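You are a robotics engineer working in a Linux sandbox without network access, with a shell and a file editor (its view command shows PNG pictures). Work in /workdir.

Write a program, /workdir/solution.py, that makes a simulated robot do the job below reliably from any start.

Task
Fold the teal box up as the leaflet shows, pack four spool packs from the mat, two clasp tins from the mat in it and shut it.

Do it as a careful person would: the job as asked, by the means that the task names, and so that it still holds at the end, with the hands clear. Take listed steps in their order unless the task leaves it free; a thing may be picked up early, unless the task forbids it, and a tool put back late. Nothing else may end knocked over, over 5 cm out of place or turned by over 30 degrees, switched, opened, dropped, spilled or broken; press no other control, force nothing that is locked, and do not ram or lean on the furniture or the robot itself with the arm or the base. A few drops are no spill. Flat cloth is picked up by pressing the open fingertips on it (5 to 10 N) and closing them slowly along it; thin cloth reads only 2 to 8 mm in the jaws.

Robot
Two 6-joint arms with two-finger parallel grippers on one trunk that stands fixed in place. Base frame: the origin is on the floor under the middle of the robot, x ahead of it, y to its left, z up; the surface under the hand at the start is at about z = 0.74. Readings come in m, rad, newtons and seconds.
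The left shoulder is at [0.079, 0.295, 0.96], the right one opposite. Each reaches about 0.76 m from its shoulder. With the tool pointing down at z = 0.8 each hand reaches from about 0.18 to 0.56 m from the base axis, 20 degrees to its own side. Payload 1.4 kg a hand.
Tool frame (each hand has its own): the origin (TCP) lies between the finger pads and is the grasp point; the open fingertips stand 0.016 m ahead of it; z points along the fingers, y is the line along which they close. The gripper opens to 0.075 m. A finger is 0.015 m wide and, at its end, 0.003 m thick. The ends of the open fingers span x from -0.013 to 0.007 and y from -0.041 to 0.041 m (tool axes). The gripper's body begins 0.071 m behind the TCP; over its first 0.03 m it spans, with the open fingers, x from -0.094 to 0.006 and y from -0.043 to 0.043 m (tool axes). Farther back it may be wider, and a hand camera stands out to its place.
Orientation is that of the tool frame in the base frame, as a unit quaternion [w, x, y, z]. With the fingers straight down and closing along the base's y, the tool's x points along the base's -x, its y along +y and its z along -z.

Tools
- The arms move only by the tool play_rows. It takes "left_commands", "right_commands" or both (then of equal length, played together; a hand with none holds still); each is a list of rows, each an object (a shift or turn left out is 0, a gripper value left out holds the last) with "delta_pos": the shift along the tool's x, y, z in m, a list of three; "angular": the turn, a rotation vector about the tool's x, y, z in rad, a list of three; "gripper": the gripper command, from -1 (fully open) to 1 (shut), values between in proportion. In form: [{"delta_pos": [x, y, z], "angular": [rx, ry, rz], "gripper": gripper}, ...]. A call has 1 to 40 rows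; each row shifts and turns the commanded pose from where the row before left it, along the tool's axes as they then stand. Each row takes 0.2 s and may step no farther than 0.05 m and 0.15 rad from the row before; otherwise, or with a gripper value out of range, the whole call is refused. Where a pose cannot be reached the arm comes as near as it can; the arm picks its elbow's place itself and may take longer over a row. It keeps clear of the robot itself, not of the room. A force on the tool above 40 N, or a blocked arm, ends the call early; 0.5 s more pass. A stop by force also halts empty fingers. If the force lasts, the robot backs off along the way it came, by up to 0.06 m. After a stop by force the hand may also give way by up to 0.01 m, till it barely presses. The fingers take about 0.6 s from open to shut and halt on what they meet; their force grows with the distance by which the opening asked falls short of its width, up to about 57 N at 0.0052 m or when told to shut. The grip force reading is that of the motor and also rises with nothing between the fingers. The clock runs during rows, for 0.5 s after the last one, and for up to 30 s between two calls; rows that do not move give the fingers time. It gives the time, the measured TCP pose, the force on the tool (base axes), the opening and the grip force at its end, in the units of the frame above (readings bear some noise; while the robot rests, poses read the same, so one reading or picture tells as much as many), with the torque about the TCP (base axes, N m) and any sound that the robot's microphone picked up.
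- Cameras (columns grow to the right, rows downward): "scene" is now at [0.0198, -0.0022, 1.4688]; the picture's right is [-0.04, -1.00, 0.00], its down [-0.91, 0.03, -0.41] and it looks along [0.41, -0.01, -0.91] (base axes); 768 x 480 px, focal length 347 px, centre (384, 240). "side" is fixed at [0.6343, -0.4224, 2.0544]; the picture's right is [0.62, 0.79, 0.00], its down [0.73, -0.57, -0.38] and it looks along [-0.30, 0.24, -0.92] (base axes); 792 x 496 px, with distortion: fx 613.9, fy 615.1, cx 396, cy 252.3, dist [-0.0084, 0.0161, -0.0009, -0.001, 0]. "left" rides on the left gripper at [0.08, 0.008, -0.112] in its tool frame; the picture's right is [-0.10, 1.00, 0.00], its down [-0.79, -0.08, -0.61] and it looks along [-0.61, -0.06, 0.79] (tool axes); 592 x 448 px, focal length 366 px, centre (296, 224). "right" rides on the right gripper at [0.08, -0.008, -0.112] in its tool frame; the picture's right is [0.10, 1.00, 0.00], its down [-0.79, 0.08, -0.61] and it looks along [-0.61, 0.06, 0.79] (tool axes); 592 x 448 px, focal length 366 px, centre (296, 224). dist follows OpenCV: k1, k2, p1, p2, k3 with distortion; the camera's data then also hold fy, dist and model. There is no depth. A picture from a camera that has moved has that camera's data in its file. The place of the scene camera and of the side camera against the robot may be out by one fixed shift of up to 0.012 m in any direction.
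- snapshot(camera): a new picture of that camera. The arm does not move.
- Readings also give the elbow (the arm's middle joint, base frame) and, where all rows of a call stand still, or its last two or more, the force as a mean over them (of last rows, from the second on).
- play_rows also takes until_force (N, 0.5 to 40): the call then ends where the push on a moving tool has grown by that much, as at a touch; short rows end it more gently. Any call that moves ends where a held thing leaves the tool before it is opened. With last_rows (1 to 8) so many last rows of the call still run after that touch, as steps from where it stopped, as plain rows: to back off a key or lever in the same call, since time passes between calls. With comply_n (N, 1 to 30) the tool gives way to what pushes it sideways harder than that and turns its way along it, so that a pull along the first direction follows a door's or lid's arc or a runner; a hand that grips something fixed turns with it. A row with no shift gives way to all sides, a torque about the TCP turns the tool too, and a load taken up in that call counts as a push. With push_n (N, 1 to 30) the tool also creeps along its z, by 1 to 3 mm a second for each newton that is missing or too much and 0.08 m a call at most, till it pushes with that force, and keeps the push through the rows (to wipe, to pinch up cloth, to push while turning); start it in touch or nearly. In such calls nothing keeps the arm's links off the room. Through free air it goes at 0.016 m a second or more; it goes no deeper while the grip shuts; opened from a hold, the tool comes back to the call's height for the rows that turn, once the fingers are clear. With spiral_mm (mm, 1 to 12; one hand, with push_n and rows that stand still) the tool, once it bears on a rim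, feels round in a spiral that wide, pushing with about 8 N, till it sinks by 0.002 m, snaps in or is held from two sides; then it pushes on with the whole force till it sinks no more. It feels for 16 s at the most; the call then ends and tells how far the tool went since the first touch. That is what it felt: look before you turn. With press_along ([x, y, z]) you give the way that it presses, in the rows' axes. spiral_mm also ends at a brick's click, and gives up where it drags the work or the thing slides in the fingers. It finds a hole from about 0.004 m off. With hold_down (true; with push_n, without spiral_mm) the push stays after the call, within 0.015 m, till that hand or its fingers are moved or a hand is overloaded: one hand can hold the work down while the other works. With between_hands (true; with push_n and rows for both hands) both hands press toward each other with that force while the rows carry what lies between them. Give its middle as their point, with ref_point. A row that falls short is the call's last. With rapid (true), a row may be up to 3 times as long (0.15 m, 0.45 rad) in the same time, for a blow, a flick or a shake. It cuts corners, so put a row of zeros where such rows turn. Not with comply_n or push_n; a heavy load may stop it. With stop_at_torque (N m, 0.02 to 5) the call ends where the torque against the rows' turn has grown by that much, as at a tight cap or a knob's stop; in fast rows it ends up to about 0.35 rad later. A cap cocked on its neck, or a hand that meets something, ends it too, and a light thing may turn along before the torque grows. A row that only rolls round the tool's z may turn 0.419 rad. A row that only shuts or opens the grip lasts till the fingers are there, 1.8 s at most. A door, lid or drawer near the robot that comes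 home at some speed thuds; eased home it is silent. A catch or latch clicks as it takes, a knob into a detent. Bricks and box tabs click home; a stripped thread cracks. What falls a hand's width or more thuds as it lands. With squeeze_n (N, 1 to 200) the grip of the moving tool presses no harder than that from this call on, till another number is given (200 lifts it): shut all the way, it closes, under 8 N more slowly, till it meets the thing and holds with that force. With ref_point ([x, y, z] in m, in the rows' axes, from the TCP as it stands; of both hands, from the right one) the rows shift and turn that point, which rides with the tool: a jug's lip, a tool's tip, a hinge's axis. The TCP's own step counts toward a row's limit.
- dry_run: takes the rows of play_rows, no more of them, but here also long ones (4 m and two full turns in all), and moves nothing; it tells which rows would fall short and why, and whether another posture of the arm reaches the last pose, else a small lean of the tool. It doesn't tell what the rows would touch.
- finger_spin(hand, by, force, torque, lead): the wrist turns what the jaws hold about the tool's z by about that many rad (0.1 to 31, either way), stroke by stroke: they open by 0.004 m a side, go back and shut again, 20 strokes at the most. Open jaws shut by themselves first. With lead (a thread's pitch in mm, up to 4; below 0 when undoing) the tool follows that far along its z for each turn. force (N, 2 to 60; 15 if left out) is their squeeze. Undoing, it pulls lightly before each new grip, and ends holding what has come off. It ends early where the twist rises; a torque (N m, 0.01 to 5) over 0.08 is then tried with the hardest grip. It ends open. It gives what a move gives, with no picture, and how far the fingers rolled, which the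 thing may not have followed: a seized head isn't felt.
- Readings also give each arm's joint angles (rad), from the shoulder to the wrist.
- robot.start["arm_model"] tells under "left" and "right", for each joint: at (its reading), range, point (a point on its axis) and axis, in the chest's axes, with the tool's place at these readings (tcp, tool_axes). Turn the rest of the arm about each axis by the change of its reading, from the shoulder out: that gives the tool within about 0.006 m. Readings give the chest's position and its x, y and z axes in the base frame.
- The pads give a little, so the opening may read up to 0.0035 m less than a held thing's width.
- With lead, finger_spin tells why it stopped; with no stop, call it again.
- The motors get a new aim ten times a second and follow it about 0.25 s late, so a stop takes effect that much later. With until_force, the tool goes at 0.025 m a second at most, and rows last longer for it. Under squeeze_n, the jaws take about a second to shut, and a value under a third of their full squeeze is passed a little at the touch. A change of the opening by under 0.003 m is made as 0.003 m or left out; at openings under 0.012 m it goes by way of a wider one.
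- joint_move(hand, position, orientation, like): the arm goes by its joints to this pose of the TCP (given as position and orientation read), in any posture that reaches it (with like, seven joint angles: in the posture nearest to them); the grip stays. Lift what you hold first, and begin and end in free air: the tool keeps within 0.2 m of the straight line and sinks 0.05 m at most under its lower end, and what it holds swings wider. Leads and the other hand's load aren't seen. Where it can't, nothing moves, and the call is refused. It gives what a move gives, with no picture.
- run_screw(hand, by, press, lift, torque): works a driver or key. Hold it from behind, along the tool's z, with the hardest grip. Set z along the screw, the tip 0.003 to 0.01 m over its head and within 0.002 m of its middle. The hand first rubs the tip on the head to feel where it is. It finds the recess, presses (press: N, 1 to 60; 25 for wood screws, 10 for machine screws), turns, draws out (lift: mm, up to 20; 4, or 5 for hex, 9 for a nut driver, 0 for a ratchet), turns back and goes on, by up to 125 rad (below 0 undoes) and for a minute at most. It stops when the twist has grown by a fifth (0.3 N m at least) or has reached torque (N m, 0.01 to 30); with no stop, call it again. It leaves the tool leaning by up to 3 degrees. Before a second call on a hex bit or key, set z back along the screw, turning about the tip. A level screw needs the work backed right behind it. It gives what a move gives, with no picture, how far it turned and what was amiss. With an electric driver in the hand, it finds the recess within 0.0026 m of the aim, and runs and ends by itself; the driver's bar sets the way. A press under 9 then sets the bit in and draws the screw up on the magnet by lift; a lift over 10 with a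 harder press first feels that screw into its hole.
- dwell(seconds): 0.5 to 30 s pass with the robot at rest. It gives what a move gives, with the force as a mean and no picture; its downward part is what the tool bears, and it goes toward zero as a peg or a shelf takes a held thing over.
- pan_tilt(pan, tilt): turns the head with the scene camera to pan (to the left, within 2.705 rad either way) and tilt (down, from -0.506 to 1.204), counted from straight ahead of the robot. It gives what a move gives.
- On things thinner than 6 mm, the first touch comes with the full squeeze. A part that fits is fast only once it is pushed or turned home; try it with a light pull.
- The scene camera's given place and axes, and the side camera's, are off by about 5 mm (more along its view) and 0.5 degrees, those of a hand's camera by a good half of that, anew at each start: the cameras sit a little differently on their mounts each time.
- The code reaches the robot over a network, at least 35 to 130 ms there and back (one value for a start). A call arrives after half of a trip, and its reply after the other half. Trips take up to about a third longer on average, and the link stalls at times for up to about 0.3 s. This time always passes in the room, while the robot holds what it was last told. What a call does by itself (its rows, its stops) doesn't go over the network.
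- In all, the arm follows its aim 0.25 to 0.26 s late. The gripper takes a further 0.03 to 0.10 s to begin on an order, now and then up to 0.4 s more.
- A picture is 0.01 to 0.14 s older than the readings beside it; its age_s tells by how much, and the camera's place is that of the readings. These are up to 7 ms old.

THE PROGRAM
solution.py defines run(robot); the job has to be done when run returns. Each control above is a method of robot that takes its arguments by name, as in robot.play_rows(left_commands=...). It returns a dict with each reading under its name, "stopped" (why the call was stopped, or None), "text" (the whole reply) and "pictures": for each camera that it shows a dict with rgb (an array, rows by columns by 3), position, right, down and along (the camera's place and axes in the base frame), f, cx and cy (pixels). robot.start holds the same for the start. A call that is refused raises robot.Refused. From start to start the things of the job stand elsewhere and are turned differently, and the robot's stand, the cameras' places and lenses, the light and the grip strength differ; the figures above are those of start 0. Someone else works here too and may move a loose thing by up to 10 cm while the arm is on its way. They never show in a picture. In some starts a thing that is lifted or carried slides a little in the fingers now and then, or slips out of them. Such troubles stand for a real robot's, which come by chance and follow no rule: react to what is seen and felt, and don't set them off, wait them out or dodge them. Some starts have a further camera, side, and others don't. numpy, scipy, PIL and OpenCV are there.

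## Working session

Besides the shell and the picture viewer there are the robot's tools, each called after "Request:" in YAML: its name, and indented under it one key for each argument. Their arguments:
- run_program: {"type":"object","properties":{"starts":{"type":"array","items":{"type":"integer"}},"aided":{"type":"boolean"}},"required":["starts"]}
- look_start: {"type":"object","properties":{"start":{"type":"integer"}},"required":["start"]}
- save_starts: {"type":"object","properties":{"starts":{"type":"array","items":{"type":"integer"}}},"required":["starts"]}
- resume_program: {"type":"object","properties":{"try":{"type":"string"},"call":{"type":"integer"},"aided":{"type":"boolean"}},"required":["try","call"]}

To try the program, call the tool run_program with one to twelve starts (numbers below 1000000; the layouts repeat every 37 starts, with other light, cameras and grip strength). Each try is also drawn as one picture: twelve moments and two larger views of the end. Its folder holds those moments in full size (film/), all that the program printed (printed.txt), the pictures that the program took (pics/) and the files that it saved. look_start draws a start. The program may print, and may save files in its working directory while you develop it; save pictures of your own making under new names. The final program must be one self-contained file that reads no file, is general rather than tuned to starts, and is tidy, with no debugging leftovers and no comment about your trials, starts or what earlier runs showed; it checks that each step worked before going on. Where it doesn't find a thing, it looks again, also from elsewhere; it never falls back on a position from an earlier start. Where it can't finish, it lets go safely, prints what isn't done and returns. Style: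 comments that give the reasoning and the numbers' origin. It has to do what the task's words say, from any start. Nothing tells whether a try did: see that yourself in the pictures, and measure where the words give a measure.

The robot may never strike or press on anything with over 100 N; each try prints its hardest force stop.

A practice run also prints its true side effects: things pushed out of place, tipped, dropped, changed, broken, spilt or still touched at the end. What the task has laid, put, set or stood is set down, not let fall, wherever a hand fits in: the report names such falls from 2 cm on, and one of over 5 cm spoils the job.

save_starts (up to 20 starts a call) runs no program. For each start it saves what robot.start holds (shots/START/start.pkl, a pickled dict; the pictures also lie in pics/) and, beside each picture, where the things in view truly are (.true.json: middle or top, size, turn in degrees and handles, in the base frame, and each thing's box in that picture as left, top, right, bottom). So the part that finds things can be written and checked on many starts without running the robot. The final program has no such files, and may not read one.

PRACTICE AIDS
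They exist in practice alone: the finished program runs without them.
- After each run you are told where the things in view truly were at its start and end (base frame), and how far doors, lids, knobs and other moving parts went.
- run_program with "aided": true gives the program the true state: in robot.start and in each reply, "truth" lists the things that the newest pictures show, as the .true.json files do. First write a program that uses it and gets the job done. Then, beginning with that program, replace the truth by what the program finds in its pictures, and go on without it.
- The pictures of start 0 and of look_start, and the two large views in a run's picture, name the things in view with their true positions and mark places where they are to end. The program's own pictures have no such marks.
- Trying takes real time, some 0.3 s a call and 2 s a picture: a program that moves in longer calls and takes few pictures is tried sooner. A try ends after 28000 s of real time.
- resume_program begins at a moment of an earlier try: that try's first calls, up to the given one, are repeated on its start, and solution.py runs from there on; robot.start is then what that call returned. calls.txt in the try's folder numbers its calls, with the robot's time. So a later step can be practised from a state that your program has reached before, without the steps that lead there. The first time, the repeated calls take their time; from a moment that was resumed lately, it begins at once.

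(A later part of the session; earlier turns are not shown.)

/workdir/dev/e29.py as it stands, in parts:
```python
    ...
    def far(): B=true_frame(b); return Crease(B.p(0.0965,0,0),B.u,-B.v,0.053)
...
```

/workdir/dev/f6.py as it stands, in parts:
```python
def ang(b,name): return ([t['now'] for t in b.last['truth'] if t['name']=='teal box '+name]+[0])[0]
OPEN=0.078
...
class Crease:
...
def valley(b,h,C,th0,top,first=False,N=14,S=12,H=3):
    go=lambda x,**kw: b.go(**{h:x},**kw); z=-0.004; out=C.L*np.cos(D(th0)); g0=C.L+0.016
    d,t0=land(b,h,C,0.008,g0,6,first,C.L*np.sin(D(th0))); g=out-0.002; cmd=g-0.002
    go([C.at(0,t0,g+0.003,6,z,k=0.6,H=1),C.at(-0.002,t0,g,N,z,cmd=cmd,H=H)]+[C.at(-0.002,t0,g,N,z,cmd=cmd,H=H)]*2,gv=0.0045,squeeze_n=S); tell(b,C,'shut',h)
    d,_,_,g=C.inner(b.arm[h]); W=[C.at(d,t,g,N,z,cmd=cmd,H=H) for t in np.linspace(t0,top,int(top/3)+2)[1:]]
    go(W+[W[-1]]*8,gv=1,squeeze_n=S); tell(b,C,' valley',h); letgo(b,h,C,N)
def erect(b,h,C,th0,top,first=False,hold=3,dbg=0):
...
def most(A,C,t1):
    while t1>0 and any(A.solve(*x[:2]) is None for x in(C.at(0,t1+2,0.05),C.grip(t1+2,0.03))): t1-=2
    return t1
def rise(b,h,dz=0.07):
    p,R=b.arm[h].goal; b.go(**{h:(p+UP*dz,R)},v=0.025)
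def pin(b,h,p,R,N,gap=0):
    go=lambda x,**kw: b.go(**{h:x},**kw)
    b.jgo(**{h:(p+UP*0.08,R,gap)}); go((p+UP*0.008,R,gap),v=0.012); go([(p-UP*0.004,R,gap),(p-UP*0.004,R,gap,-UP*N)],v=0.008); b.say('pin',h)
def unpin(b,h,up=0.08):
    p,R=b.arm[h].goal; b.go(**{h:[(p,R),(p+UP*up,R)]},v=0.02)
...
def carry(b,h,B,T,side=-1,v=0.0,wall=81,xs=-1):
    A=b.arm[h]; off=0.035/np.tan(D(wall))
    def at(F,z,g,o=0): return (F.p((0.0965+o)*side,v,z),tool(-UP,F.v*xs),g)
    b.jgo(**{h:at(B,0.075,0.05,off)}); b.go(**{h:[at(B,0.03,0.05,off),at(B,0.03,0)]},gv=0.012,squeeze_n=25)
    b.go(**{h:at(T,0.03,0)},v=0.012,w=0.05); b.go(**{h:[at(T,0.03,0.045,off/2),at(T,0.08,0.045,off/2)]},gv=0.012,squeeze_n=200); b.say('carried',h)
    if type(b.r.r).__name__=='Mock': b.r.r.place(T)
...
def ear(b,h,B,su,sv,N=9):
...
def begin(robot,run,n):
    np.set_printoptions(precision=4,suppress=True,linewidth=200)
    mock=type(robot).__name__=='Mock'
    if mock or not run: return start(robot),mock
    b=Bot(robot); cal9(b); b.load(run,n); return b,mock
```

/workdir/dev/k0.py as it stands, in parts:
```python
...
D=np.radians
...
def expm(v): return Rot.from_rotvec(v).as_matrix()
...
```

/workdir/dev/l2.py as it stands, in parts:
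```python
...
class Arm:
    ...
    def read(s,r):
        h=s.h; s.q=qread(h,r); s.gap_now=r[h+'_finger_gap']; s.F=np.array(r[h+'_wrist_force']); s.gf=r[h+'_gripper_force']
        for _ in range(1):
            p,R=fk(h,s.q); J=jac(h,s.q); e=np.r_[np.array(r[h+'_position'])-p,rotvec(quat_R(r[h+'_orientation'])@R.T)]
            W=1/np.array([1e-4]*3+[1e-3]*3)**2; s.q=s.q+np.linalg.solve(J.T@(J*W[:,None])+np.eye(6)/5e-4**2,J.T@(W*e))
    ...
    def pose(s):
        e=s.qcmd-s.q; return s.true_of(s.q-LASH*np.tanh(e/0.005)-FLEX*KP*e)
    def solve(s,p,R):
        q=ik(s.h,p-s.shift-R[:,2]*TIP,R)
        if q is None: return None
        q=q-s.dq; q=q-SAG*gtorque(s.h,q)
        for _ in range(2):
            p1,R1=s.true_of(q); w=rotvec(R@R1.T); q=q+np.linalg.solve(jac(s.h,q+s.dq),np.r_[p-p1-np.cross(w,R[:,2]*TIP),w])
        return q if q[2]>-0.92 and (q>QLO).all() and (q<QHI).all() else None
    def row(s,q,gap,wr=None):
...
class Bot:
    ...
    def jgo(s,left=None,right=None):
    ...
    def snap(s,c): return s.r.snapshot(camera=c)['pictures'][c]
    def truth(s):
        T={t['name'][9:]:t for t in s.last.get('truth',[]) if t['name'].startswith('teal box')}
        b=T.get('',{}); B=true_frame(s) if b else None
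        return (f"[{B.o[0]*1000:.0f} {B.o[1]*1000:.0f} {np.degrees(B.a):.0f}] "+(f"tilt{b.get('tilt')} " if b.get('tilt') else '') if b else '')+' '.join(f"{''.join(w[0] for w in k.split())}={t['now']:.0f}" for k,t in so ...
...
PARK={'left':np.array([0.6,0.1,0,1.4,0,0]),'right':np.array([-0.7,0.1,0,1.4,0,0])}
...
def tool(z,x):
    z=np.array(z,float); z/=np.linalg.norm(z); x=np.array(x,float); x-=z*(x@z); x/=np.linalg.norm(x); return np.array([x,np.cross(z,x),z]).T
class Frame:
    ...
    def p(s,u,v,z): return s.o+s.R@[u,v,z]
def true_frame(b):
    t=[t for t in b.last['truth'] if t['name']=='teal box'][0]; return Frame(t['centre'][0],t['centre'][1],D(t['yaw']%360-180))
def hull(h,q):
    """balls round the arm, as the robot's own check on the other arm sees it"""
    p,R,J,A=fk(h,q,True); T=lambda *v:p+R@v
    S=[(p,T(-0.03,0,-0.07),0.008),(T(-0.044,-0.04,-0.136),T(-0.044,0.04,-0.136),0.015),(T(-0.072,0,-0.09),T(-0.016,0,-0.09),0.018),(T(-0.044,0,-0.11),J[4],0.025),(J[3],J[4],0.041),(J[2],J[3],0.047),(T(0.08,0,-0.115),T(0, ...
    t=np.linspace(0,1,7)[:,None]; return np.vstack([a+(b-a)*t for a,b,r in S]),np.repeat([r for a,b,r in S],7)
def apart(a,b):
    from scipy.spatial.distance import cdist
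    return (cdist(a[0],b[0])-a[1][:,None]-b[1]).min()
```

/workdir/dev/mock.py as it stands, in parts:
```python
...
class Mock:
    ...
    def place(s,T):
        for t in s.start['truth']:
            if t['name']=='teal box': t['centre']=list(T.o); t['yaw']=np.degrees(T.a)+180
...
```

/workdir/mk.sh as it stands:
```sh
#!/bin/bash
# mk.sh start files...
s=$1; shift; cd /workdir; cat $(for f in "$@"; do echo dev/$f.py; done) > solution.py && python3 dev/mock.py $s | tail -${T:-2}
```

View /workdir/runs/059_start9/film.png

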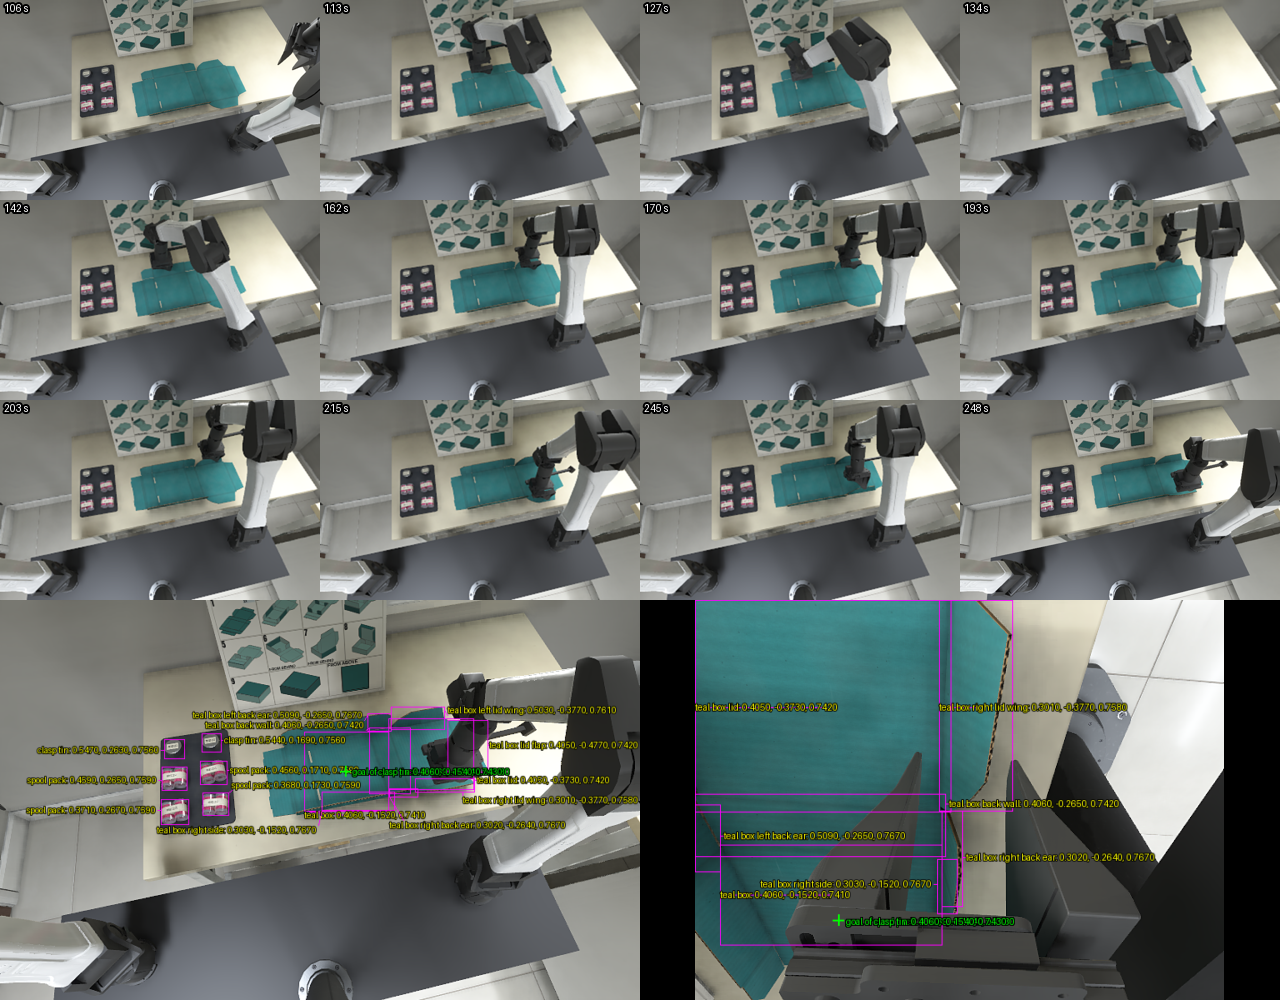

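```bash
cd /workdir
cat dev/f4.py | sed -n 1,60p; ls runs/059_start9 | head -20; tail -5 runs/059_start9/calls.txt; ls start0/pics
```

```text
def ang(b,name): return ([t['now'] for t in b.last['truth'] if t['name']=='teal box '+name]+[0])[0]
OPEN=0.078
class Crease:
    def __init__(s,o,e,x,L,lean=0,dmax=0.055):
        s.dmax=dmax
        s.o,s.e,s.L=np.array(o),np.array(e),L; s.a=np.cross(e,UP); s.R0=tool(-UP,x); s.sy=np.sign(s.R0[:,1]@e); s.R0=s.R0@Ry(D(lean))
    def at(s,d,t,g,N=0,dz=0,cmd=None,k=1,H=0):
        """inner tip d inside the hinge, tilt t (deg), true gap g"""
        R=expm(s.a*D(t))@s.R0; half=R[:,1]*s.sy*g/2; F=-UP*N-s.e*H
        return (s.o-s.e*d+UP*(0.003+dz+0.002*max(0,np.sin(D(t))))+half,R,max(0,(g if cmd is None else cmd)-0.003),np.r_[F,np.cross(-half*k,F)])
    def tip(s,A):
        p,R=A.pose(); g=A.gap_now+0.003; q=p-R[:,1]*s.sy*g/2-s.o
        return -q@s.e,q[2],np.degrees(np.arctan2(R[:,1]@UP*s.sy,R[:,1]@s.e*s.sy)),g
    def roll(s,d,th0,t0,tmax):
        """(angle, tilt, gap) along which the outer pad carries the panel without sliding"""
        def rel(th): a=D(th); return s.L*np.cos(a)+0.0015*np.sin(a)+d,s.L*np.sin(a)-0.0015*np.cos(a)-0.0015
        x,z=rel(th0); over=max(0,z*np.cos(D(t0))-x*np.sin(D(t0))); out=[]
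        for th in np.arange(th0,186,1.):
            x,z=rel(th); t=np.degrees(np.arctan2(z,x)-np.arcsin(min(1,over/np.hypot(x,z))))
            if t>tmax and th-tmax<62 and over<0.029: break
            t=min(tmax,max(t,th-75,out[-1][1] if out else -9)); g=x*np.cos(D(t))+z*np.sin(D(t))
            if th-t>90:
                r=d*np.sin(D(t))/np.sin(D(th-t)); g=d*np.cos(D(t))+r*np.cos(D(th-t))+0.0015
                if (r<0.02 and th-t>94) or r>s.L-0.005: break
            out.append((th,t,g))
        return np.array(out)
def tell(b,C,tag,h):
    A=b.arm[h]; d,z,t,g=C.tip(A); print(b.n,tag,'d%.0f z%.0f t%.1f g%.1f/%.0f F%.0f'%(d*1000,z*1000,t,g*1000,A.gf,np.linalg.norm(A.F)),b.truth())
def most(A,C,t1):
    while t1>0 and any(A.solve(*C.at(d,t1+2,g)[:2]) is None for d in(0.005,0.045) for g in(0.02,0.06)): t1-=2
    return t1
def stroke(b,h,C,th0,goal,tmax,first=False,hold=3.0):
    A=b.arm[h]; go=lambda x,**kw: b.go(**{h:x},**kw); z=-0.004; flat=th0<4.5; low=th0<10
    t0,k0,N,H,S=(-3,0.2,16,2,15) if flat else (-3,0.2,14,3,13) if low else (1,1,13,4,12)
    out=C.L*np.cos(D(th0))+0.0015*np.sin(D(th0)); d=min(OPEN-0.006-out,0.016 if flat else C.dmax); g0=min(OPEN,d+out+0.007)
    if first: b.jgo(**{h:C.at(d,t0,g0,0,0.025+C.L*np.sin(D(th0)))})
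    go(C.at(d,t0,g0,0,0.008),v=0.01,gv=0.012); e1=C.tip(A)[0]-d
    go([C.at(d-e1,t0,g0,0,z),C.at(d-e1,t0,g0,N,z,k=k0)],v=0.008); d=C.tip(A)[0]; g=d+out
    if low: go([C.at(d,t0,g0,N,z,k=k0,cmd=min(2*g-g0,g)-0.006)]*3,gv=0.005,squeeze_n=S)
    else: go([C.at(d,t0,g,N,z,H=2)]+[C.at(d,t0,g,N,z,cmd=g-0.008,H=2)]*2,gv=0.004,squeeze_n=9)
    tell(b,C,'shut(d%.0f)'%(d*1000),h); d,_,_,g=C.tip(A); de=g-out
    if th0>28: de=min(d,g-0.005); th0=np.degrees(np.arccos(min(1,(g-de-0.001)/C.L)))
    P=C.roll(de,th0,max(t0,-2.5),tmax); P=P[P[:,0]<=(28 if flat else goal)]
    n=int(max(abs(P[-1,1]-t0)/(3.5 if flat else 5),(P[-1,0]-th0)/9))+1; W=P[np.linspace(0,len(P)-1,n+1).astype(int)[1:]]
    W=[C.at(d,t,g,N,z,cmd=g-(0.007 if flat else 0.005 if th-t<75 else 0.002),H=H,k=1 if th<110 else 0.3) for th,t,g in W]
    go(W+[W[-1]]*int((2 if flat else hold)/0.2),gv=1,w=0.11,squeeze_n=12 if P[-1,0]>100 else S); tell(b,C,' top(%.0f,%.0f,%.0f)'%tuple(P[-1]*[1,1,1000]),h)
    A.gap=A.gap_now; th,t,g=P[-1]; d=C.tip(A)[0]
    go([C.at(d,t*0.8,min(OPEN,g+0.025),N/3,z),C.at(d,t*0.5,OPEN,0,0.003),C.at(d,2,OPEN,0,0.006)],gv=0.012,w=0.14,squeeze_n=200); tell(b,C,'   off',h)
    return th
def fold(b,h,mk,goal,want,tcap=40,truth=None):
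    A=b.arm[h]; tmax=most(A,mk(),tcap); print('tmax',tmax); th0=truth() if truth else 0
    if th0>=want: return
    for k in range(7):
        if th0>=want: break
        top=stroke(b,h,mk(),th0,goal,tmax,first=k==0); th0=truth() if truth else 0.6*top if top>38 else 6
    p,R=A.goal; b.go(**{h:(p+UP*0.07,R)},v=0.025)
def start(robot):
    b=Bot(robot); cal9(b); b.jgo(left=PARK['left'],right=PARK['right']); b.r.pan_tilt(pan=-0.2,tilt=1.152); b.snap('scene'); b.jgo(right=PARK['right']); return b
def carry(b,h,B,T,side=-1,v=0.0,wall=81,xs=-1):
    A=b.arm[h]; off=0.035/np.tan(D(wall))
calls.txt
film
film.png
printed.txt
solution.py
state100.pkl
state101.pkl
state102.pkl
state103.pkl
state57.pkl
state58.pkl
state59.pkl
state60.pkl
state61.pkl
state62.pkl
state63.pkl
state64.pkl
state65.pkl
state66.pkl
state67.pkl
99 236.8 s play_rows
100 238.6 s play_rows
101 239.8 s play_rows
102 245.5 s play_rows
103 248.3 s play_rows
000_left.json
000_left.png
000_right.json
000_right.png
000_scene.json
000_scene.png
000_side.json
000_side.png
```

```bash
cd /workdir; python3 - <<'E'
s=open('dev/l2.py').read()
s=s.replace("        return q if q[2]>-0.92 and","        cam=p+R@[0.08,0,-0.128]-s.shift\n        if cam[2]<0.865 and cam[0]<0.195: return None\n        return q if q[2]>-0.92 and")
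open('dev/l2.py','w').write(s)
E
cat > dev/e30.py <<'E'
def run(robot):
    b,mock=begin(robot,'059',103); h='right'; A=b.R
    if mock: b.r.r.place(Frame(0.406,-0.152,0))
    rise(b,h,0.04); b.jgo(right=PARK['right']); b.snap('scene'); b.jgo(right=PARK['right']); print(b.n,b.truth(),len(b.last['truth']))
    for su,sv in((-1,-1),(1,-1),(1,1),(-1,1)): ear(b,h,true_frame(b),su,sv)
    def inner(): B=true_frame(b); return Crease(B.p(0,0.144,0),B.v,-B.u,0.0533)
    tot=lambda: ang(b,'inner wall')+ang(b,'wall top')
    for k in range(3):
        valley(b,h,inner(),tot(),40,first=k==0)
        if tot()>15 or mock: break
    erect(b,h,inner(),tot() or 20,most(A,inner(),48),dbg=5)
    rise(b,h,0.04); b.jgo(right=PARK['right']); b.snap('scene'); b.snap('side'); b.jgo(right=PARK['right']); print(b.n,b.truth())
E
T=60 ./mk.sh 9 k0 l2 f6 e30 | grep -v -e pinned -e swept -e held
```

```text
Traceback (most recent call last):
  File "/workdir/dev/mock.py", line 29, in <module>
    m=Mock(int(sys.argv[1])); G={}; exec(compile(open('/workdir/solution.py').read().replace('+s.bias+push','+s.bias').replace('FRIC=np.array(','FRIC=0*np.array('),'solution.py','exec'),G); G['run'](m); print('calls',m.n)
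                                                                                                                                                                                              ~~~~~~~~^^^
  File "solution.py", line 276, in run
    rise(b,h,0.04); b.jgo(right=PARK['right']); b.snap('scene'); b.jgo(right=PARK['right']); print(b.n,b.truth(),len(b.last['truth']))
    ~~~~^^^^^^^^^^
  File "solution.py", line 234, in rise
    p,R=b.arm[h].goal; b.go(**{h:(p+UP*dz,R)},v=0.025)
                       ~~~~^^^^^^^^^^^^^^^^^^^^^^^^^^^
  File "solution.py", line 132, in go
    Q={h:s.line(h,t if isinstance(t,list) else [t],v,w,gv) for h,t in(('left',left),('right',right)) if t is not None}
         ~~~~~~^^^^^^^^^^^^^^^^^^^^^^^^^^^^^^^^^^^^^^^^^^^
  File "solution.py", line 127, in line
    if q is None or (q<QLO).any() or (q>QHI).any(): raise RuntimeError(f'unreachable {h} {p} {q}')
                                                    ^^^^^^^^^^^^^^^^^^^^^^^^^^^^^^^^^^^^^^^^^^^^^^
RuntimeError: unreachable right [ 0.2625 -0.4891  1.0407] None
```

```bash
cd /workdir; sed -i '4s/rise(b,h,0.04); /mock or rise(b,h,0.04); /' dev/e30.py; T=60 ./mk.sh 9 k0 l2 f6 e30 | grep -v -e pinned -e swept -e held
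```

```text
7 [406 -152 0]  16
ear -1 -1 1 0.6048131764346376
13 off e [ 0 -1  0] g47.0/0 F [0 0 0] [406 -152 0] 
ear 1 -1 1 0.7542589694401477
19 off e [ 0 -1  0] g47.0/0 F [0 0 0] [406 -152 0] 
ear 1 1 -1 0.1515782236014096
25 off e [-1  1  0] g47.0/0 F [0 0 0] [406 -152 0] 
ear -1 1 -1 0.8711108216488248
31 off e [-1  1  0] g47.0/0 F [0 0 0] [406 -152 0] Traceback (most recent call last):
  File "/workdir/dev/mock.py", line 29, in <module>
    m=Mock(int(sys.argv[1])); G={}; exec(compile(open('/workdir/solution.py').read().replace('+s.bias+push','+s.bias').replace('FRIC=np.array(','FRIC=0*np.array('),'solution.py','exec'),G); G['run'](m); print('calls',m.n)
                                                                                                                                                                                              ~~~~~~~~^^^
  File "solution.py", line 281, in run
    valley(b,h,inner(),tot(),40,first=k==0)
    ~~~~~~^^^^^^^^^^^^^^^^^^^^^^^^^^^^^^^^^
  File "solution.py", line 213, in valley
    d,t0=land(b,h,C,0.008,g0,6,first,C.L*np.sin(D(th0))); g=out-0.002; cmd=g-0.002
         ~~~~^^^^^^^^^^^^^^^^^^^^^^^^^^^^^^^^^^^^^^^^^^^
  File "solution.py", line 200, in land
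    if first: b.jgo(**{h:C.at(d,t,g,0,0.03+up)})
              ~~~~~^^^^^^^^^^^^^^^^^^^^^^^^^^^^^
  File "solution.py", line 139, in jgo
    if q is None or (q<QLO).any() or (q>QHI).any(): raise RuntimeError(f'unreachable {h} {t} {q}')
                                                    ^^^^^^^^^^^^^^^^^^^^^^^^^^^^^^^^^^^^^^^^^^^^^^
RuntimeError: unreachable right (array([0.406 , 0.0186, 0.7715]), array([[-1.    ,  0.    ,  0.    ],
       [ 0.    ,  0.9991, -0.0433],
       [ 0.    , -0.0433, -0.9991]]), 0.0663, array([ 0., -0., -0.,  0.,  0.,  0.])) None
```

```bash
cd /workdir; sed -i 's/B.v,-B.u,0.0533)/B.v,-B.u,0.0533,15)/' dev/e30.py; T=60 ./mk.sh 9 k0 l2 f6 e30 | grep -v -e pinned -e swept -e held | tail -8
```

```text
40  erect d-0 z-3 t-2 g52/0 H-0 N0 [406 -152 0] 
41  erect d-11 z5 t-2 g35/0 H-0 N0 [406 -152 0] 
42  erect d-19 z20 t-2 g17/0 H-0 N0 [406 -152 0] 
43  erect d2 z32 t-2 g3/0 H-0 N0 [406 -152 0] 
44  top d27 z23 t48 g3/0 H-0 N0 [406 -152 0] 
45    off d21 z80 t-0 g43/0 H-0 N0 [406 -152 0] 
50 [406 -152 0] 
calls 45
```

Request:
resume_program:
  try: "059_start9"
  call: 103
  aided: true

```text
start 9: the program crashed; ended at 293 s after 16 calls; force stops 0; side effects: none; picture: runs/060_start9/film.png
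truly, at the start (base frame, m): teal box middle [0.397, -0.143, 0.741], turned -173.0 degrees; spool pack middle [0.456, 0.171, 0.759], turned -85.0 degrees; teal box inside top [0.397, -0.145, 0.743], turned -173.0 degrees; spool pack middle [0.368, 0.173, 0.759], turned -96.0 degrees; spool pack middle [0.371, 0.267, 0.759], turned -87.0 degrees; spool pack middle [0.459, 0.265, 0.759], turned -93.0 degrees; clasp tin middle [0.544, 0.169, 0.756], turned -91.0 degrees; clasp tin middle [0.547, 0.263, 0.756], turned -91.0 degrees; teal box right front ear middle [0.262, -0.046, 0.741], turned to -0.0 degrees (shut 90.0, open 0.0); teal box wall top middle [0.38, -0.001, 0.741], turned to -0.0 degrees (shut 90.0, open 0.0); teal box front wall middle [0.384, -0.03, 0.741], turned to -0.0 degrees (shut 90.0, open 0.0); teal box inner wall middle [0.377, 0.028, 0.741], turned to -0.0 degrees (shut 90.0, open 0.0); teal box right side middle [0.275, -0.157, 0.741], turned to 0.0 degrees (shut 90.0, open 0.0); mat middle [0.457, 0.218, 0.742], turned -91.0 degrees; teal box right back ear middle [0.288, -0.269, 0.741], turned to 0.0 degrees (shut 90.0, open 0.0); teal box left front ear middle [0.506, -0.017, 0.741], turned to -0.0 degrees (shut 90.0, open 0.0)
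truly, at the end (base frame, m): teal box middle [0.417, -0.131, 0.741], turned 169.0 degrees; spool pack middle [0.456, 0.171, 0.759], turned -85.0 degrees; teal box inside top [0.417, -0.132, 0.743], turned 169.0 degrees; spool pack middle [0.368, 0.173, 0.759], turned -96.0 degrees; spool pack middle [0.371, 0.267, 0.759], turned -87.0 degrees; spool pack middle [0.459, 0.265, 0.759], turned -93.0 degrees; clasp tin middle [0.544, 0.169, 0.756], turned -91.0 degrees; clasp tin middle [0.547, 0.263, 0.756], turned -91.0 degrees; teal box left back ear middle [0.475, -0.244, 0.773], turned to 55.6 degrees (shut 90.0, open 0.0); teal box back wall middle [0.395, -0.242, 0.742], turned to 0.0 degrees (shut 90.0, open 0.0); teal box left side middle [0.518, -0.15, 0.767], turned to 77.0 degrees (shut 90.0, open 0.0); teal box left lid wing middle [0.469, -0.37, 0.761], turned to 75.6 degrees (shut 90.0, open 0.0); teal box right back ear middle [0.323, -0.208, 0.775], turned to 69.0 degrees (shut 90.0, open 0.0); teal box lid middle [0.375, -0.348, 0.742], turned to -0.1 degrees (shut 90.0, open 0.0); teal box right side middle [0.315, -0.111, 0.767], turned to 74.1 degrees (shut 90.0, open 0.0); teal box left front ear middle [0.54, -0.04, 0.767], turned to -1.0 degrees (shut 90.0, open 0.0)
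truly, parts that move: teal box right front ear turns from 90 (shut) to 0 (open) degrees: -0 at the start, -0.8 to -0 on the way, -0.8 at the end; teal box wall top turns from 90 (shut) to 0 (open) degrees: -0 at the start, -0.1 to -0 on the way, 0 at the end; teal box front wall turns from 90 (shut) to 0 (open) degrees: -0 at the start, -0 to 0.5 on the way, 0 at the end; teal box inner wall turns from 90 (shut) to 0 (open) degrees: -0 at the start, -0.1 to -0 on the way, -0 at the end; teal box right side turns from 90 (shut) to 0 (open) degrees: 0 at the start, 0 to 83.9 on the way, 74.1 at the end; teal box right back ear turns from 90 (shut) to 0 (open) degrees: 0 at the start, -0.9 to 123.1 on the way, 69 at the end; teal box left front ear turns from 90 (shut) to 0 (open) degrees: -0 at the start, -2.9 to 0.4 on the way, -1 at the end; teal box left side turns from 90 (shut) to 0 (open) degrees: 16.6 at the start, 16.6 to 136.6 on the way, 77 at the end
107 [406 -152 0] llw=76 rlw=52 16
ear -1 -1 1 0.6048131764346376
110 pinned [-4. -2.  2.] e [-6 -3  7] g72.4/0 F [-4 -4 20] [406 -152 0] rlw=52 rs=76
111 swept [0. 1. 2.] e [-2  0  6] g26.6/0 F [ 1  0 15] [405 -153 0] ls=76 rbe=97 rlw=52 rs=84
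112 held [0. 1. 2.] e [-2 -4  6] g16.5/7 F [-6 -6 22] [405 -153 0] ls=76 rbe=123 rlw=52 rs=80
113 off e [2 1 3] g47.1/0 F [-1  1 -4] [406 -152 0] ls=76 rbe=69 rlw=52 rs=74
ear 1 -1 1 0.7542589694401477
116 pinned [0. 0. 2.] e [0 1 6] g73.0/0 F [ 0  1 15] [406 -152 0] llw=76 ls=76 rbe=69 rs=74
117 swept [ 5. -8.  2.] e [ 4 -8  6] g26.8/0 F [-6 -4 12] [417 -134 -11] lbe=76 llw=76 ls=86 rbe=69 rs=74
118 held [  4. -10.   2.] e [  3 -11   6] g13.0/5 F [-7 -5 14] [417 -134 -11] lbe=100 llw=76 ls=85 rbe=69 rs=74
119 off e [ 0 -3 -2] g47.3/0 F [-1  0 -4] [417 -131 -11] lbe=56 llw=76 ls=77 rbe=69 rs=74
ear 1 1 1 -9
Traceback (most recent call last):
  File "solution.py", line 277, in run
    for su,sv in((-1,-1),(1,-1),(1,1),(-1,1)): ear(b,h,true_frame(b),su,sv)
                                               ~~~^^^^^^^^^^^^^^^^^^^^^^^^^
  File "solution.py", line 263, in ear
    b.jgo(**{h:E.at(30,0.076,0,0.075)}); go(E.at(30,0.076,0,0.008),v=0.012); e=E.tip(A)-E.pin; e[2]=0; pin=E.pin.copy(); E.pin=pin-e
    ~~~~~^^^^^^^^^^^^^^^^^^^^^^^^^^^^^^
  File "solution.py", line 139, in jgo
    if q is None or (q<QLO).any() or (q>QHI).any(): raise RuntimeError(f'unreachable {h} {t} {q}')
                                                    ^^^^^^^^^^^^^^^^^^^^^^^^^^^^^^^^^^^^^^^^^^^^^^
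RuntimeError: unreachable right (array([ 0.5309, -0.0758,  0.8213]), array([[ 0.3327, -0.9419, -0.0456],
       [-0.866 , -0.3243,  0.3805],
       [-0.3732, -0.0872, -0.9237]]), 0.073, array([-0., -0., -0.,  0.,  0.,  0.])) None
```

View /workdir/runs/060_start9/film.png

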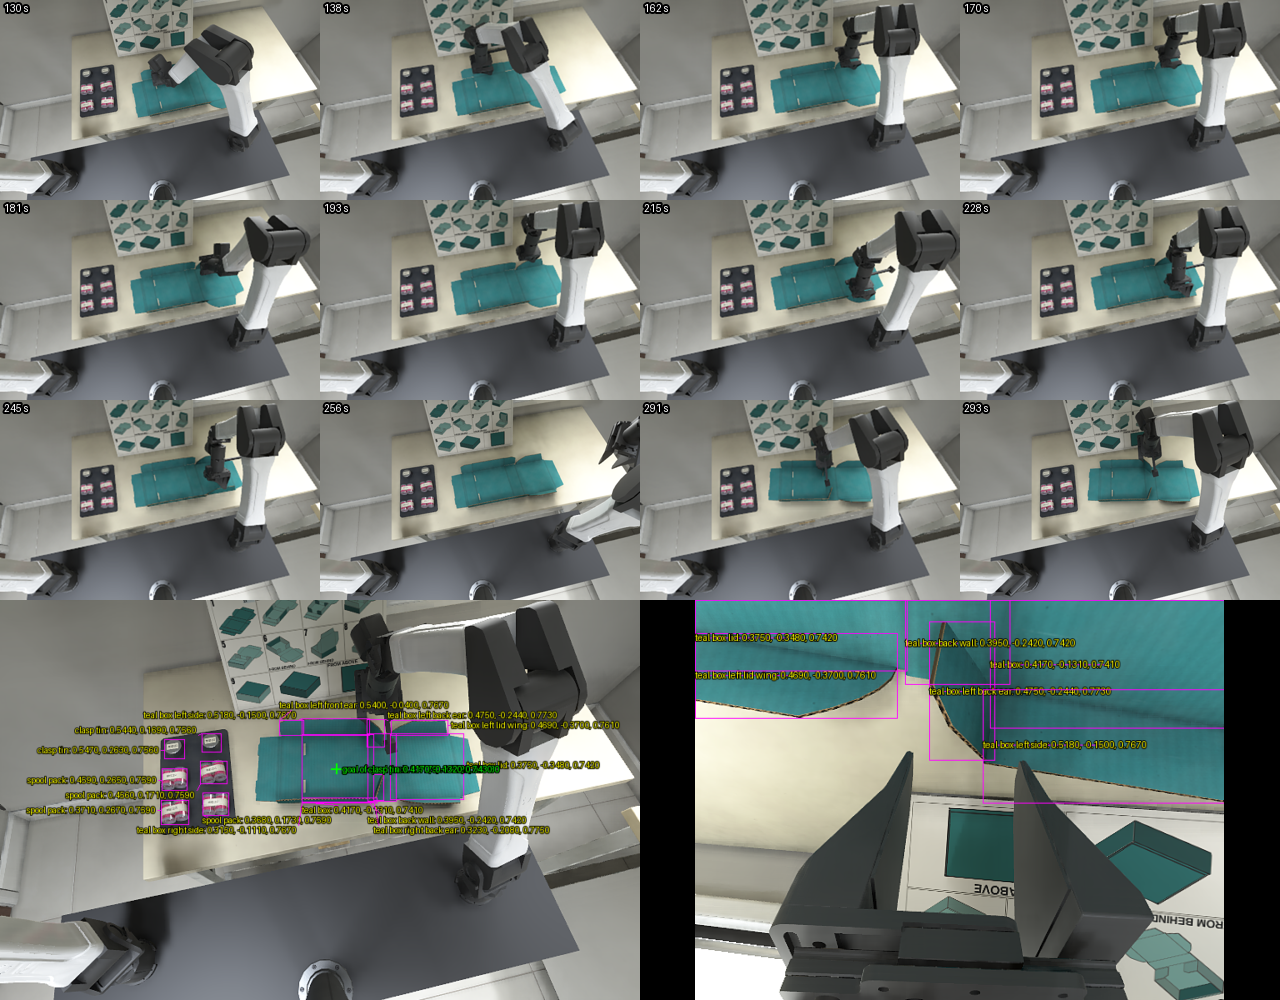

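```bash
cd /workdir; ls runs/060_start9/*.pkl | tail -3; cat > dev/e30.py <<'E'
def run(robot):
    b,mock=begin(robot,'060',119); h='right'; A=b.R
    if mock: b.r.r.place(Frame(0.417,-0.131,D(-11)))
    carry(b,h,true_frame(b),Frame(0.40,-0.19,0),wall=75)
    for su,sv in((1,-1),(1,1),(-1,1)): ear(b,h,true_frame(b),su,sv,N=15)
    def inner(): B=true_frame(b); return Crease(B.p(0,0.144,0),B.v,-B.u,0.0533,12)
    tot=lambda: ang(b,'inner wall')+ang(b,'wall top')
    for k in range(3):
        valley(b,h,inner(),tot(),40,first=k==0)
        if tot()>15 or mock: break
    erect(b,h,inner(),tot() or 20,most(A,inner(),48),dbg=5)
    rise(b,h,0.04); b.jgo(right=PARK['right']); b.snap('scene'); b.snap('side'); b.jgo(right=PARK['right']); print(b.n,b.truth())
E
T=60 ./mk.sh 9 k0 l2 f6 e30 | grep -v -e pinned -e swept -e held | cut -c1-100
```

```text
runs/060_start9/state117.pkl
runs/060_start9/state118.pkl
runs/060_start9/state119.pkl
8 carried e [0 1 0] g45.0/0 F [0 0 0] [417 -131 -11] 
ear 1 -1 1 0.7507470595897312
14 off e [ 0 -1  0] g47.0/0 F [0 0 0] [400 -190 0] 
ear 1 1 -1 0.40037919523316945
20 off e [-1  1  0] g47.0/0 F [0 0 0] [400 -190 0] 
ear -1 1 -1 0.7580220529793562
26 off e [-1  1  0] g47.0/0 F [0 0 0] [400 -190 0] 
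30 shut d-4 z-1 t-2 g49/0 H-0 N0 [400 -190 0] 
31  valley d-3 z0 t40 g49/0 H-0 N0 [400 -190 0] 
32    off d7 z13 t-0 g78/0 H-0 N0 [400 -190 0] 
35  erect d-0 z-3 t-2 g52/0 H-0 N0 [400 -190 0] 
36  erect d-11 z5 t-2 g35/0 H-0 N0 [400 -190 0] 
37  erect d-19 z20 t-2 g17/0 H-0 N0 [400 -190 0] 
38  erect d2 z32 t-2 g3/0 H-0 N0 [400 -190 0] 
39  top d27 z23 t48 g3/0 H-0 N0 [400 -190 0] 
40    off d21 z80 t-0 g43/0 H-0 N0 [400 -190 0] 
45 [400 -190 0] 
calls 41
```

Request:
resume_program:
  try: "060_start9"
  call: 119
  aided: true

```text
start 9: the program ran to its end; ended at 416 s after 46 calls; force stops 0; side effects: none; picture: runs/061_start9/film.png
truly, at the start (base frame, m): teal box middle [0.397, -0.143, 0.741], turned -173.0 degrees; spool pack middle [0.456, 0.171, 0.759], turned -85.0 degrees; teal box inside top [0.397, -0.145, 0.743], turned -173.0 degrees; spool pack middle [0.368, 0.173, 0.759], turned -96.0 degrees; spool pack middle [0.371, 0.267, 0.759], turned -87.0 degrees; spool pack middle [0.459, 0.265, 0.759], turned -93.0 degrees; clasp tin middle [0.544, 0.169, 0.756], turned -91.0 degrees; clasp tin middle [0.547, 0.263, 0.756], turned -91.0 degrees; teal box right front ear middle [0.262, -0.046, 0.741], turned to -0.0 degrees (shut 90.0, open 0.0); teal box wall top middle [0.38, -0.001, 0.741], turned to -0.0 degrees (shut 90.0, open 0.0); teal box front wall middle [0.384, -0.03, 0.741], turned to -0.0 degrees (shut 90.0, open 0.0); teal box inner wall middle [0.377, 0.028, 0.741], turned to -0.0 degrees (shut 90.0, open 0.0); teal box right side middle [0.275, -0.157, 0.741], turned to 0.0 degrees (shut 90.0, open 0.0); mat middle [0.457, 0.218, 0.742], turned -91.0 degrees; teal box right back ear middle [0.288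, -0.269, 0.741], turned to 0.0 degrees (shut 90.0, open 0.0); teal box left front ear middle [0.506, -0.017, 0.741], turned to -0.0 degrees (shut 90.0, open 0.0)
truly, at the end (base frame, m): teal box middle [0.411, -0.184, 0.741], turned 178.0 degrees; spool pack middle [0.456, 0.171, 0.759], turned -85.0 degrees; teal box inside top [0.411, -0.185, 0.743], turned 178.0 degrees; spool pack middle [0.368, 0.173, 0.759], turned -96.0 degrees; spool pack middle [0.371, 0.267, 0.759], turned -87.0 degrees; spool pack middle [0.459, 0.265, 0.759], turned -93.0 degrees; clasp tin middle [0.544, 0.169, 0.756], turned -91.0 degrees; clasp tin middle [0.547, 0.263, 0.756], turned -91.0 degrees; teal box right lid wing middle [0.299, -0.405, 0.758], turned to 51.3 degrees (shut 90.0, open 0.0); teal box lid flap middle [0.401, -0.508, 0.742], turned to 0.3 degrees (shut 90.0, open 0.0); teal box lid middle [0.404, -0.405, 0.742], turned to -0.0 degrees (shut 90.0, open 0.0); teal box right back ear middle [0.331, -0.275, 0.774], turned to 68.5 degrees (shut 90.0, open 0.0); teal box left lid wing middle [0.501, -0.411, 0.761], turned to 75.4 degrees (shut 90.0, open 0.0); teal box back wall middle [0.408, -0.297, 0.742], turned to 0.0 degrees (shut 90.0, open 0.0); teal box left back ear middle [0.486, -0.282, 0.774], turned to 62.6 degrees (shut 90.0, open 0.0); teal box right side middle [0.307, -0.181, 0.767], turned to 74.4 degrees (shut 90.0, open 0.0)
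truly, parts that move: teal box right front ear turns from 90 (shut) to 0 (open) degrees: -0 at the start, -0.8 to 124.8 on the way, 70.7 at the end; teal box wall top turns from 90 (shut) to 0 (open) degrees: -0 at the start, -0.8 to 7.9 on the way, 1.4 at the end; teal box front wall turns from 90 (shut) to 0 (open) degrees: -0 at the start, -0.1 to 1.2 on the way, 0.6 at the end; teal box inner wall turns from 90 (shut) to 0 (open) degrees: -0 at the start, -0 to 134.6 on the way, 76 at the end; teal box right side turns from 90 (shut) to 0 (open) degrees: 0 at the start, 0 to 90.5 on the way, 74.4 at the end; teal box right back ear turns from 90 (shut) to 0 (open) degrees: 0 at the start, -0.8 to 123.1 on the way, 68.5 at the end; teal box left front ear turns from 90 (shut) to 0 (open) degrees: -0 at the start, -1.1 to 105.4 on the way, 58.2 at the end; teal box right lid wing turns from 90 (shut) to 0 (open) degrees: 51.7 at the start, 51.3 to 51.7 on the way, 51.3 at the end
.9/0 F [ 0  0 -4] [397 -185 -1] lbe=55 ls=77 rbe=69 rs=77
ear 1 -1 1 0.7709965443513722
126 pinned [-1.  0.  2.] e [-2 -2  6] g72.6/0 F [ 0 -3 23] [397 -183 -1] lbe=55 llw=76 ls=77 rbe=69 rs=77
127 swept [ 3. -9.  2.] e [  2 -11   7] g26.4/0 F [-4 -4 19] [398 -185 -1] lbe=88 llw=76 ls=77 rbe=69 rs=77
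128 held [  3. -10.   2.] e [  2 -11   6] g6.8/7 F [-4 -4 18] [398 -185 -1] lbe=112 llw=76 ls=76 rbe=69 rs=77
129 off e [ 2 -3 -1] g46.6/0 F [-1 -1 -4] [399 -182 0] lbe=63 llw=76 ls=73 rbe=69 rs=77
ear 1 1 -1 0.3810174622398481
132 pinned [-0.  0.  3.] e [-1  4  6] g72.4/0 F [ 2  5 21] [399 -182 0] lbe=63 ls=73 rs=77
133 swept [5. 9. 3.] e [ 5 12  8] g26.6/0 F [ 4  4 14] [400 -181 0] lbe=63 lfe=90 ls=90 rs=77
134 held [ 5. 10.  3.] e [ 5 10  7] g4.0/10 F [-1  3 13] [400 -187 -2] lbe=63 lfe=105 ls=85 rs=76
135 off e [ 1  3 -1] g47.1/0 F [-1  0 -4] [400 -192 -2] lbe=63 lfe=58 ls=75 rs=76
ear -1 1 -1 0.767327445360488
138 pinned [4. 1. 2.] e [-2  2  7] g72.6/0 F [-6 -2 25] [405 -192 -3] lfe=58 rbe=69 rs=76
139 swept [ 8. -1.  3.] e [2 0 7] g27.5/0 F [-4 -2 22] [405 -191 -3] lfe=58 ls=75 rbe=69 rfe=98 rs=84
140 held [ 8. -2.  3.] e [3 4 7] g19.1/6 F [ 0  4 17] [405 -191 -3] lfe=58 ls=75 rbe=69 rfe=125 rs=78
141 off e [1 0 1] g46.6/0 F [ 1 -1 -5] [405 -191 -3] lfe=58 ls=75 rbe=69 rfe=71 rs=74
145 shut d-3 z5 t-2 g52/11 H-3 N17 [405 -191 -3] lfe=58 ls=75 rfe=71 rs=74
146  valley d-3 z6 t40 g50/8 H4 N15 [405 -191 -3] iw=36 lfe=58 ls=75 rbe=69 rfe=71 rs=74 wt=8
147    off d5 z16 t1 g78/0 H-8 N2 [405 -192 -3] iw=14 lfe=58 ls=75 rfe=71 rs=74
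150 shut d-5 z5 t-2 g51/8 H-2 N16 [405 -189 -3] iw=15 lfe=58 ls=75 rfe=71 rs=74
151  valley d-5 z6 t40 g49/7 H4 N15 [405 -190 -3] iw=50 lfe=58 ls=75 rbe=69 rfe=71 rs=74 wt=7
152    off d5 z17 t0 g78/0 H-8 N2 [405 -191 -3] iw=23 lfe=58 ls=75 rfe=71 rs=74
155  erect d-1 z5 t-2 g51/4 H1 N10 [406 -190 -3] iw=25 lfe=58 ls=75 rfe=70 rs=74
   ! 156 stopped in row 6 (right hand): the held thing left the tool; the commanded pose is now the measured one
156  erect d-12 z20 t-2 g34/0 H0 N2 [405 -194 -4] tilt1 iw=27 lfe=58 ls=75 rfe=70 rs=74 wt=2
157  erect d-11 z22 t-3 g18/14 H8 N3 [402 -211 -4] iw=30 lfe=58 ls=75 rfe=70 rs=74
158  erect d-5 z38 t-1 g10/33 H8 N7 [402 -211 -4] iw=49 lfe=58 ls=75 rfe=70 rs=74 wt=6
159  top d26 z27 t50 g6/10 H-2 N9 [408 -185 -4] iw=135 lfe=72 ls=75 rbe=68 rfe=72 rs=74 wt=7
160    off d20 z76 t-0 g44/0 H-2 N-4 [411 -184 -2] iw=76 lfe=58 ls=75 rbe=68 rfe=71 rs=74
165 [411 -184 -2] lbe=63 llw=75 rbe=68 rlw=51 rs=74
```

```bash
cd /workdir
cat > dev/f7.py <<'E'
def two(C,I,O,Fi=(0,0),Fo=(0,0),cmd=None,t=None):
    """inner and outer fingertip, and the force that each is to give, as (outward, up) from the hinge"""
    I,O=np.array(I),np.array(O); d=O-I; g=np.hypot(*d); R=expm(C.a*(np.arctan2(d[1],d[0]) if t is None else D(t)))@C.R0; V=lambda x:C.e*x[0]+UP*x[1]
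    return (C.o+V((I+O)/2),R,max(0,(g if cmd is None else cmd)-0.003),np.r_[V(Fi)+V(Fo),np.cross(V(d/2),V(Fo)-V(Fi))])
def cs(a): return np.array([np.cos(D(a)),np.sin(D(a))])
HZ=np.array([0,0.0015])
def tips(C,A):
    p,R=A.pose(); y=R[:,1]*C.sy*(A.gap_now+0.003)/2; return [np.array([(x-C.o)@C.e,(x-C.o)[2]]) for x in(p-y,p+y)]
def tell2(b,C,tag,h):
    A=b.arm[h]; I,O=tips(C,A); print(b.n,tag,'I%.0f,%.0f O%.0f,%.0f /%.0f H%.0f N%.0f'%(*I*1000,*O*1000,A.gf,A.F@C.e,A.F[2]),'gap%.0f'%(1000*apart(hull('left',b.L.qcmd),hull('right',b.R.qcmd))),b.truth())
def hoist(b,h,C,iw,top=55,M=0.22):
    go=lambda x,**kw: b.go(**{h:x},**kw)
    def at(th,t,r,g,k=0):
        c=HZ+0.0598*cs(th); m=c+r*cs(90+t); return two(C,m-cs(t)*g/2,m+cs(t)*g/2,*[k*M/0.12*cs(th+90)]*2)
    t0=iw-90; b.jgo(**{h:at(0,t0,0.085,0.045)}); go([at(0,t0,0.02,0.045),at(0,t0,0.02,0.003),at(0,t0,0.02,0.003)],gv=0.01,squeeze_n=30); tell2(b,C,'grip',h)
    W=[at(th,t0+th*0.4,0.02,0.003,1) for th in np.linspace(0,top,10)]; go(W+[W[-1]]*8); tell2(b,C,'hoist',h)
    t1=t0+top*0.4; go([at(top*0.4,t1,0.02,0.003),at(top*0.4,t1,0.02,0.045),at(top*0.4,t1,0.075,0.045)],gv=0.012,squeeze_n=200); tell2(b,C,'  off',h)
def tuck(b,h,C,th0,M=0.22,T=-50):
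    go=lambda x,**kw: b.go(**{h:x},**kw)
    def under(th,r,k=1,back=0):
        O=HZ+r*cs(th)+0.0015*cs(th-90)+[back,0]; O[1]=max(O[1],0.006); return two(C,O-OPEN*cs(T),O,Fo=k*M/r*cs(th+90))
    c=HZ+0.0598*cs(th0); O=np.array([c[0]+0.012,max(0.006,c[1]-0.02)]); far=lambda O:two(C,O-OPEN*cs(T),O)
    b.jgo(**{h:far(O+[0.03,0.09])}); go([far(O+[0.02,0.03]),far(O),far(O-[0.03,0])]); tell2(b,C,'under',h)
    ths=np.arange(max(40,th0+10),96,7)
    for W in(ths[:4],ths[4:]): go([under(th,0.044) for th in W]); tell2(b,C,'raise',h)
    for Bs in((-20,-10,0),(15,30),(45,60),(75,90)):
        W=[]
        for be in Bs:
            I=np.array([-0.004,0.058])-0.027*cs(be)+0.0015*cs(90+be); t=np.interp(be,(-20,0,30,60,90),(T,-42,-27,-15,-3)); O=np.array([0.0015,I[1]+(0.0015-I[0])*np.tan(D(t))])
            Fi=M/0.027*cs(be-90); Fo=max(0,(M-(I[0]*Fi[1]-I[1]*Fi[0]))/O[1]); W.append(two(C,I,O,Fi,(-Fo,0)))
        go(W,gv=0.005); tell2(b,C,'tuck%d'%be,h)
    go([W[-1][:2]+(0,np.r_[-C.e*4-UP*4])]*5); tell2(b,C,'squeeze',h); p,R=W[-1][:2]
    go([(p,R,0.035),(p+UP*0.07,R,0.035)],gv=0.01); tell2(b,C,'  off',h)
E
cat > dev/e31.py <<'E'
def run(robot):
    b,mock=begin(robot,'061',165)
    if mock: b.r.r.place(Frame(0.411,-0.184,D(-2)))
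    carry(b,'right',true_frame(b),Frame(0.39,-0.14,D(5)),wall=75); B=true_frame(b)
    pin(b,'right',B.p(0,-0.03,0.003),expm(B.u*D(20))@tool(-UP,-B.u),16)
    def front(): B=true_frame(b); return Crease(B.p(0,0.0865,0),B.v,-B.u,0.0598,20)
    hoist(b,'left',front(),76)
    tuck(b,'left',front(),ang(b,'front wall') or 22)
    unpin(b,'right'); b.jgo(right=PARK['right'],left=PARK['left']); b.snap('scene'); b.snap('side'); b.jgo(right=PARK['right']); print(b.n,b.truth())
E
T=60 ./mk.sh 9 k0 l2 f6 f7 e31 | cut -c1-100
```

```text
8 carried e [0 0 0] g45.0/0 F [0 0 0] [411 -184 -2] 
11 pin e [ 0 -1  0] g0.0/0 F [0 0 0] [390 -140 5] 
13 grip I62,21 O65,20 /0 H1 N0 gap160 [390 -140 5] 
14 hoist I30,70 O33,70 /0 H1 N0 gap51 [390 -140 5] 
15   off I22,95 O67,102 /0 H1 N0 gap66 [390 -140 5] 
17 under I-13,65 O37,6 /0 H1 N0 gap133 [390 -140 5] 
18 raise I-28,99 O22,39 /0 H1 N0 gap128 [390 -140 5] 
19 raise I-49,105 O2,45 /0 H1 N0 gap112 [390 -140 5] 
20 tuck0 I-32,60 O1,30 /0 H1 N0 gap108 [390 -140 5] 
21 tuck30 I-29,45 O1,30 /0 H1 N0 gap107 [390 -140 5] 
22 tuck60 I-19,35 O1,30 /0 H1 N0 gap89 [390 -140 5] 
23 tuck90 I-6,31 O1,30 /0 H1 N0 gap56 [390 -140 5] 
24 squeeze I-4,31 O-1,30 /0 H1 N0 gap56 [390 -140 5] 
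25   off I-22,102 O16,100 /0 H1 N0 gap56 [390 -140 5] 
30 [390 -140 5] 
calls 26
```

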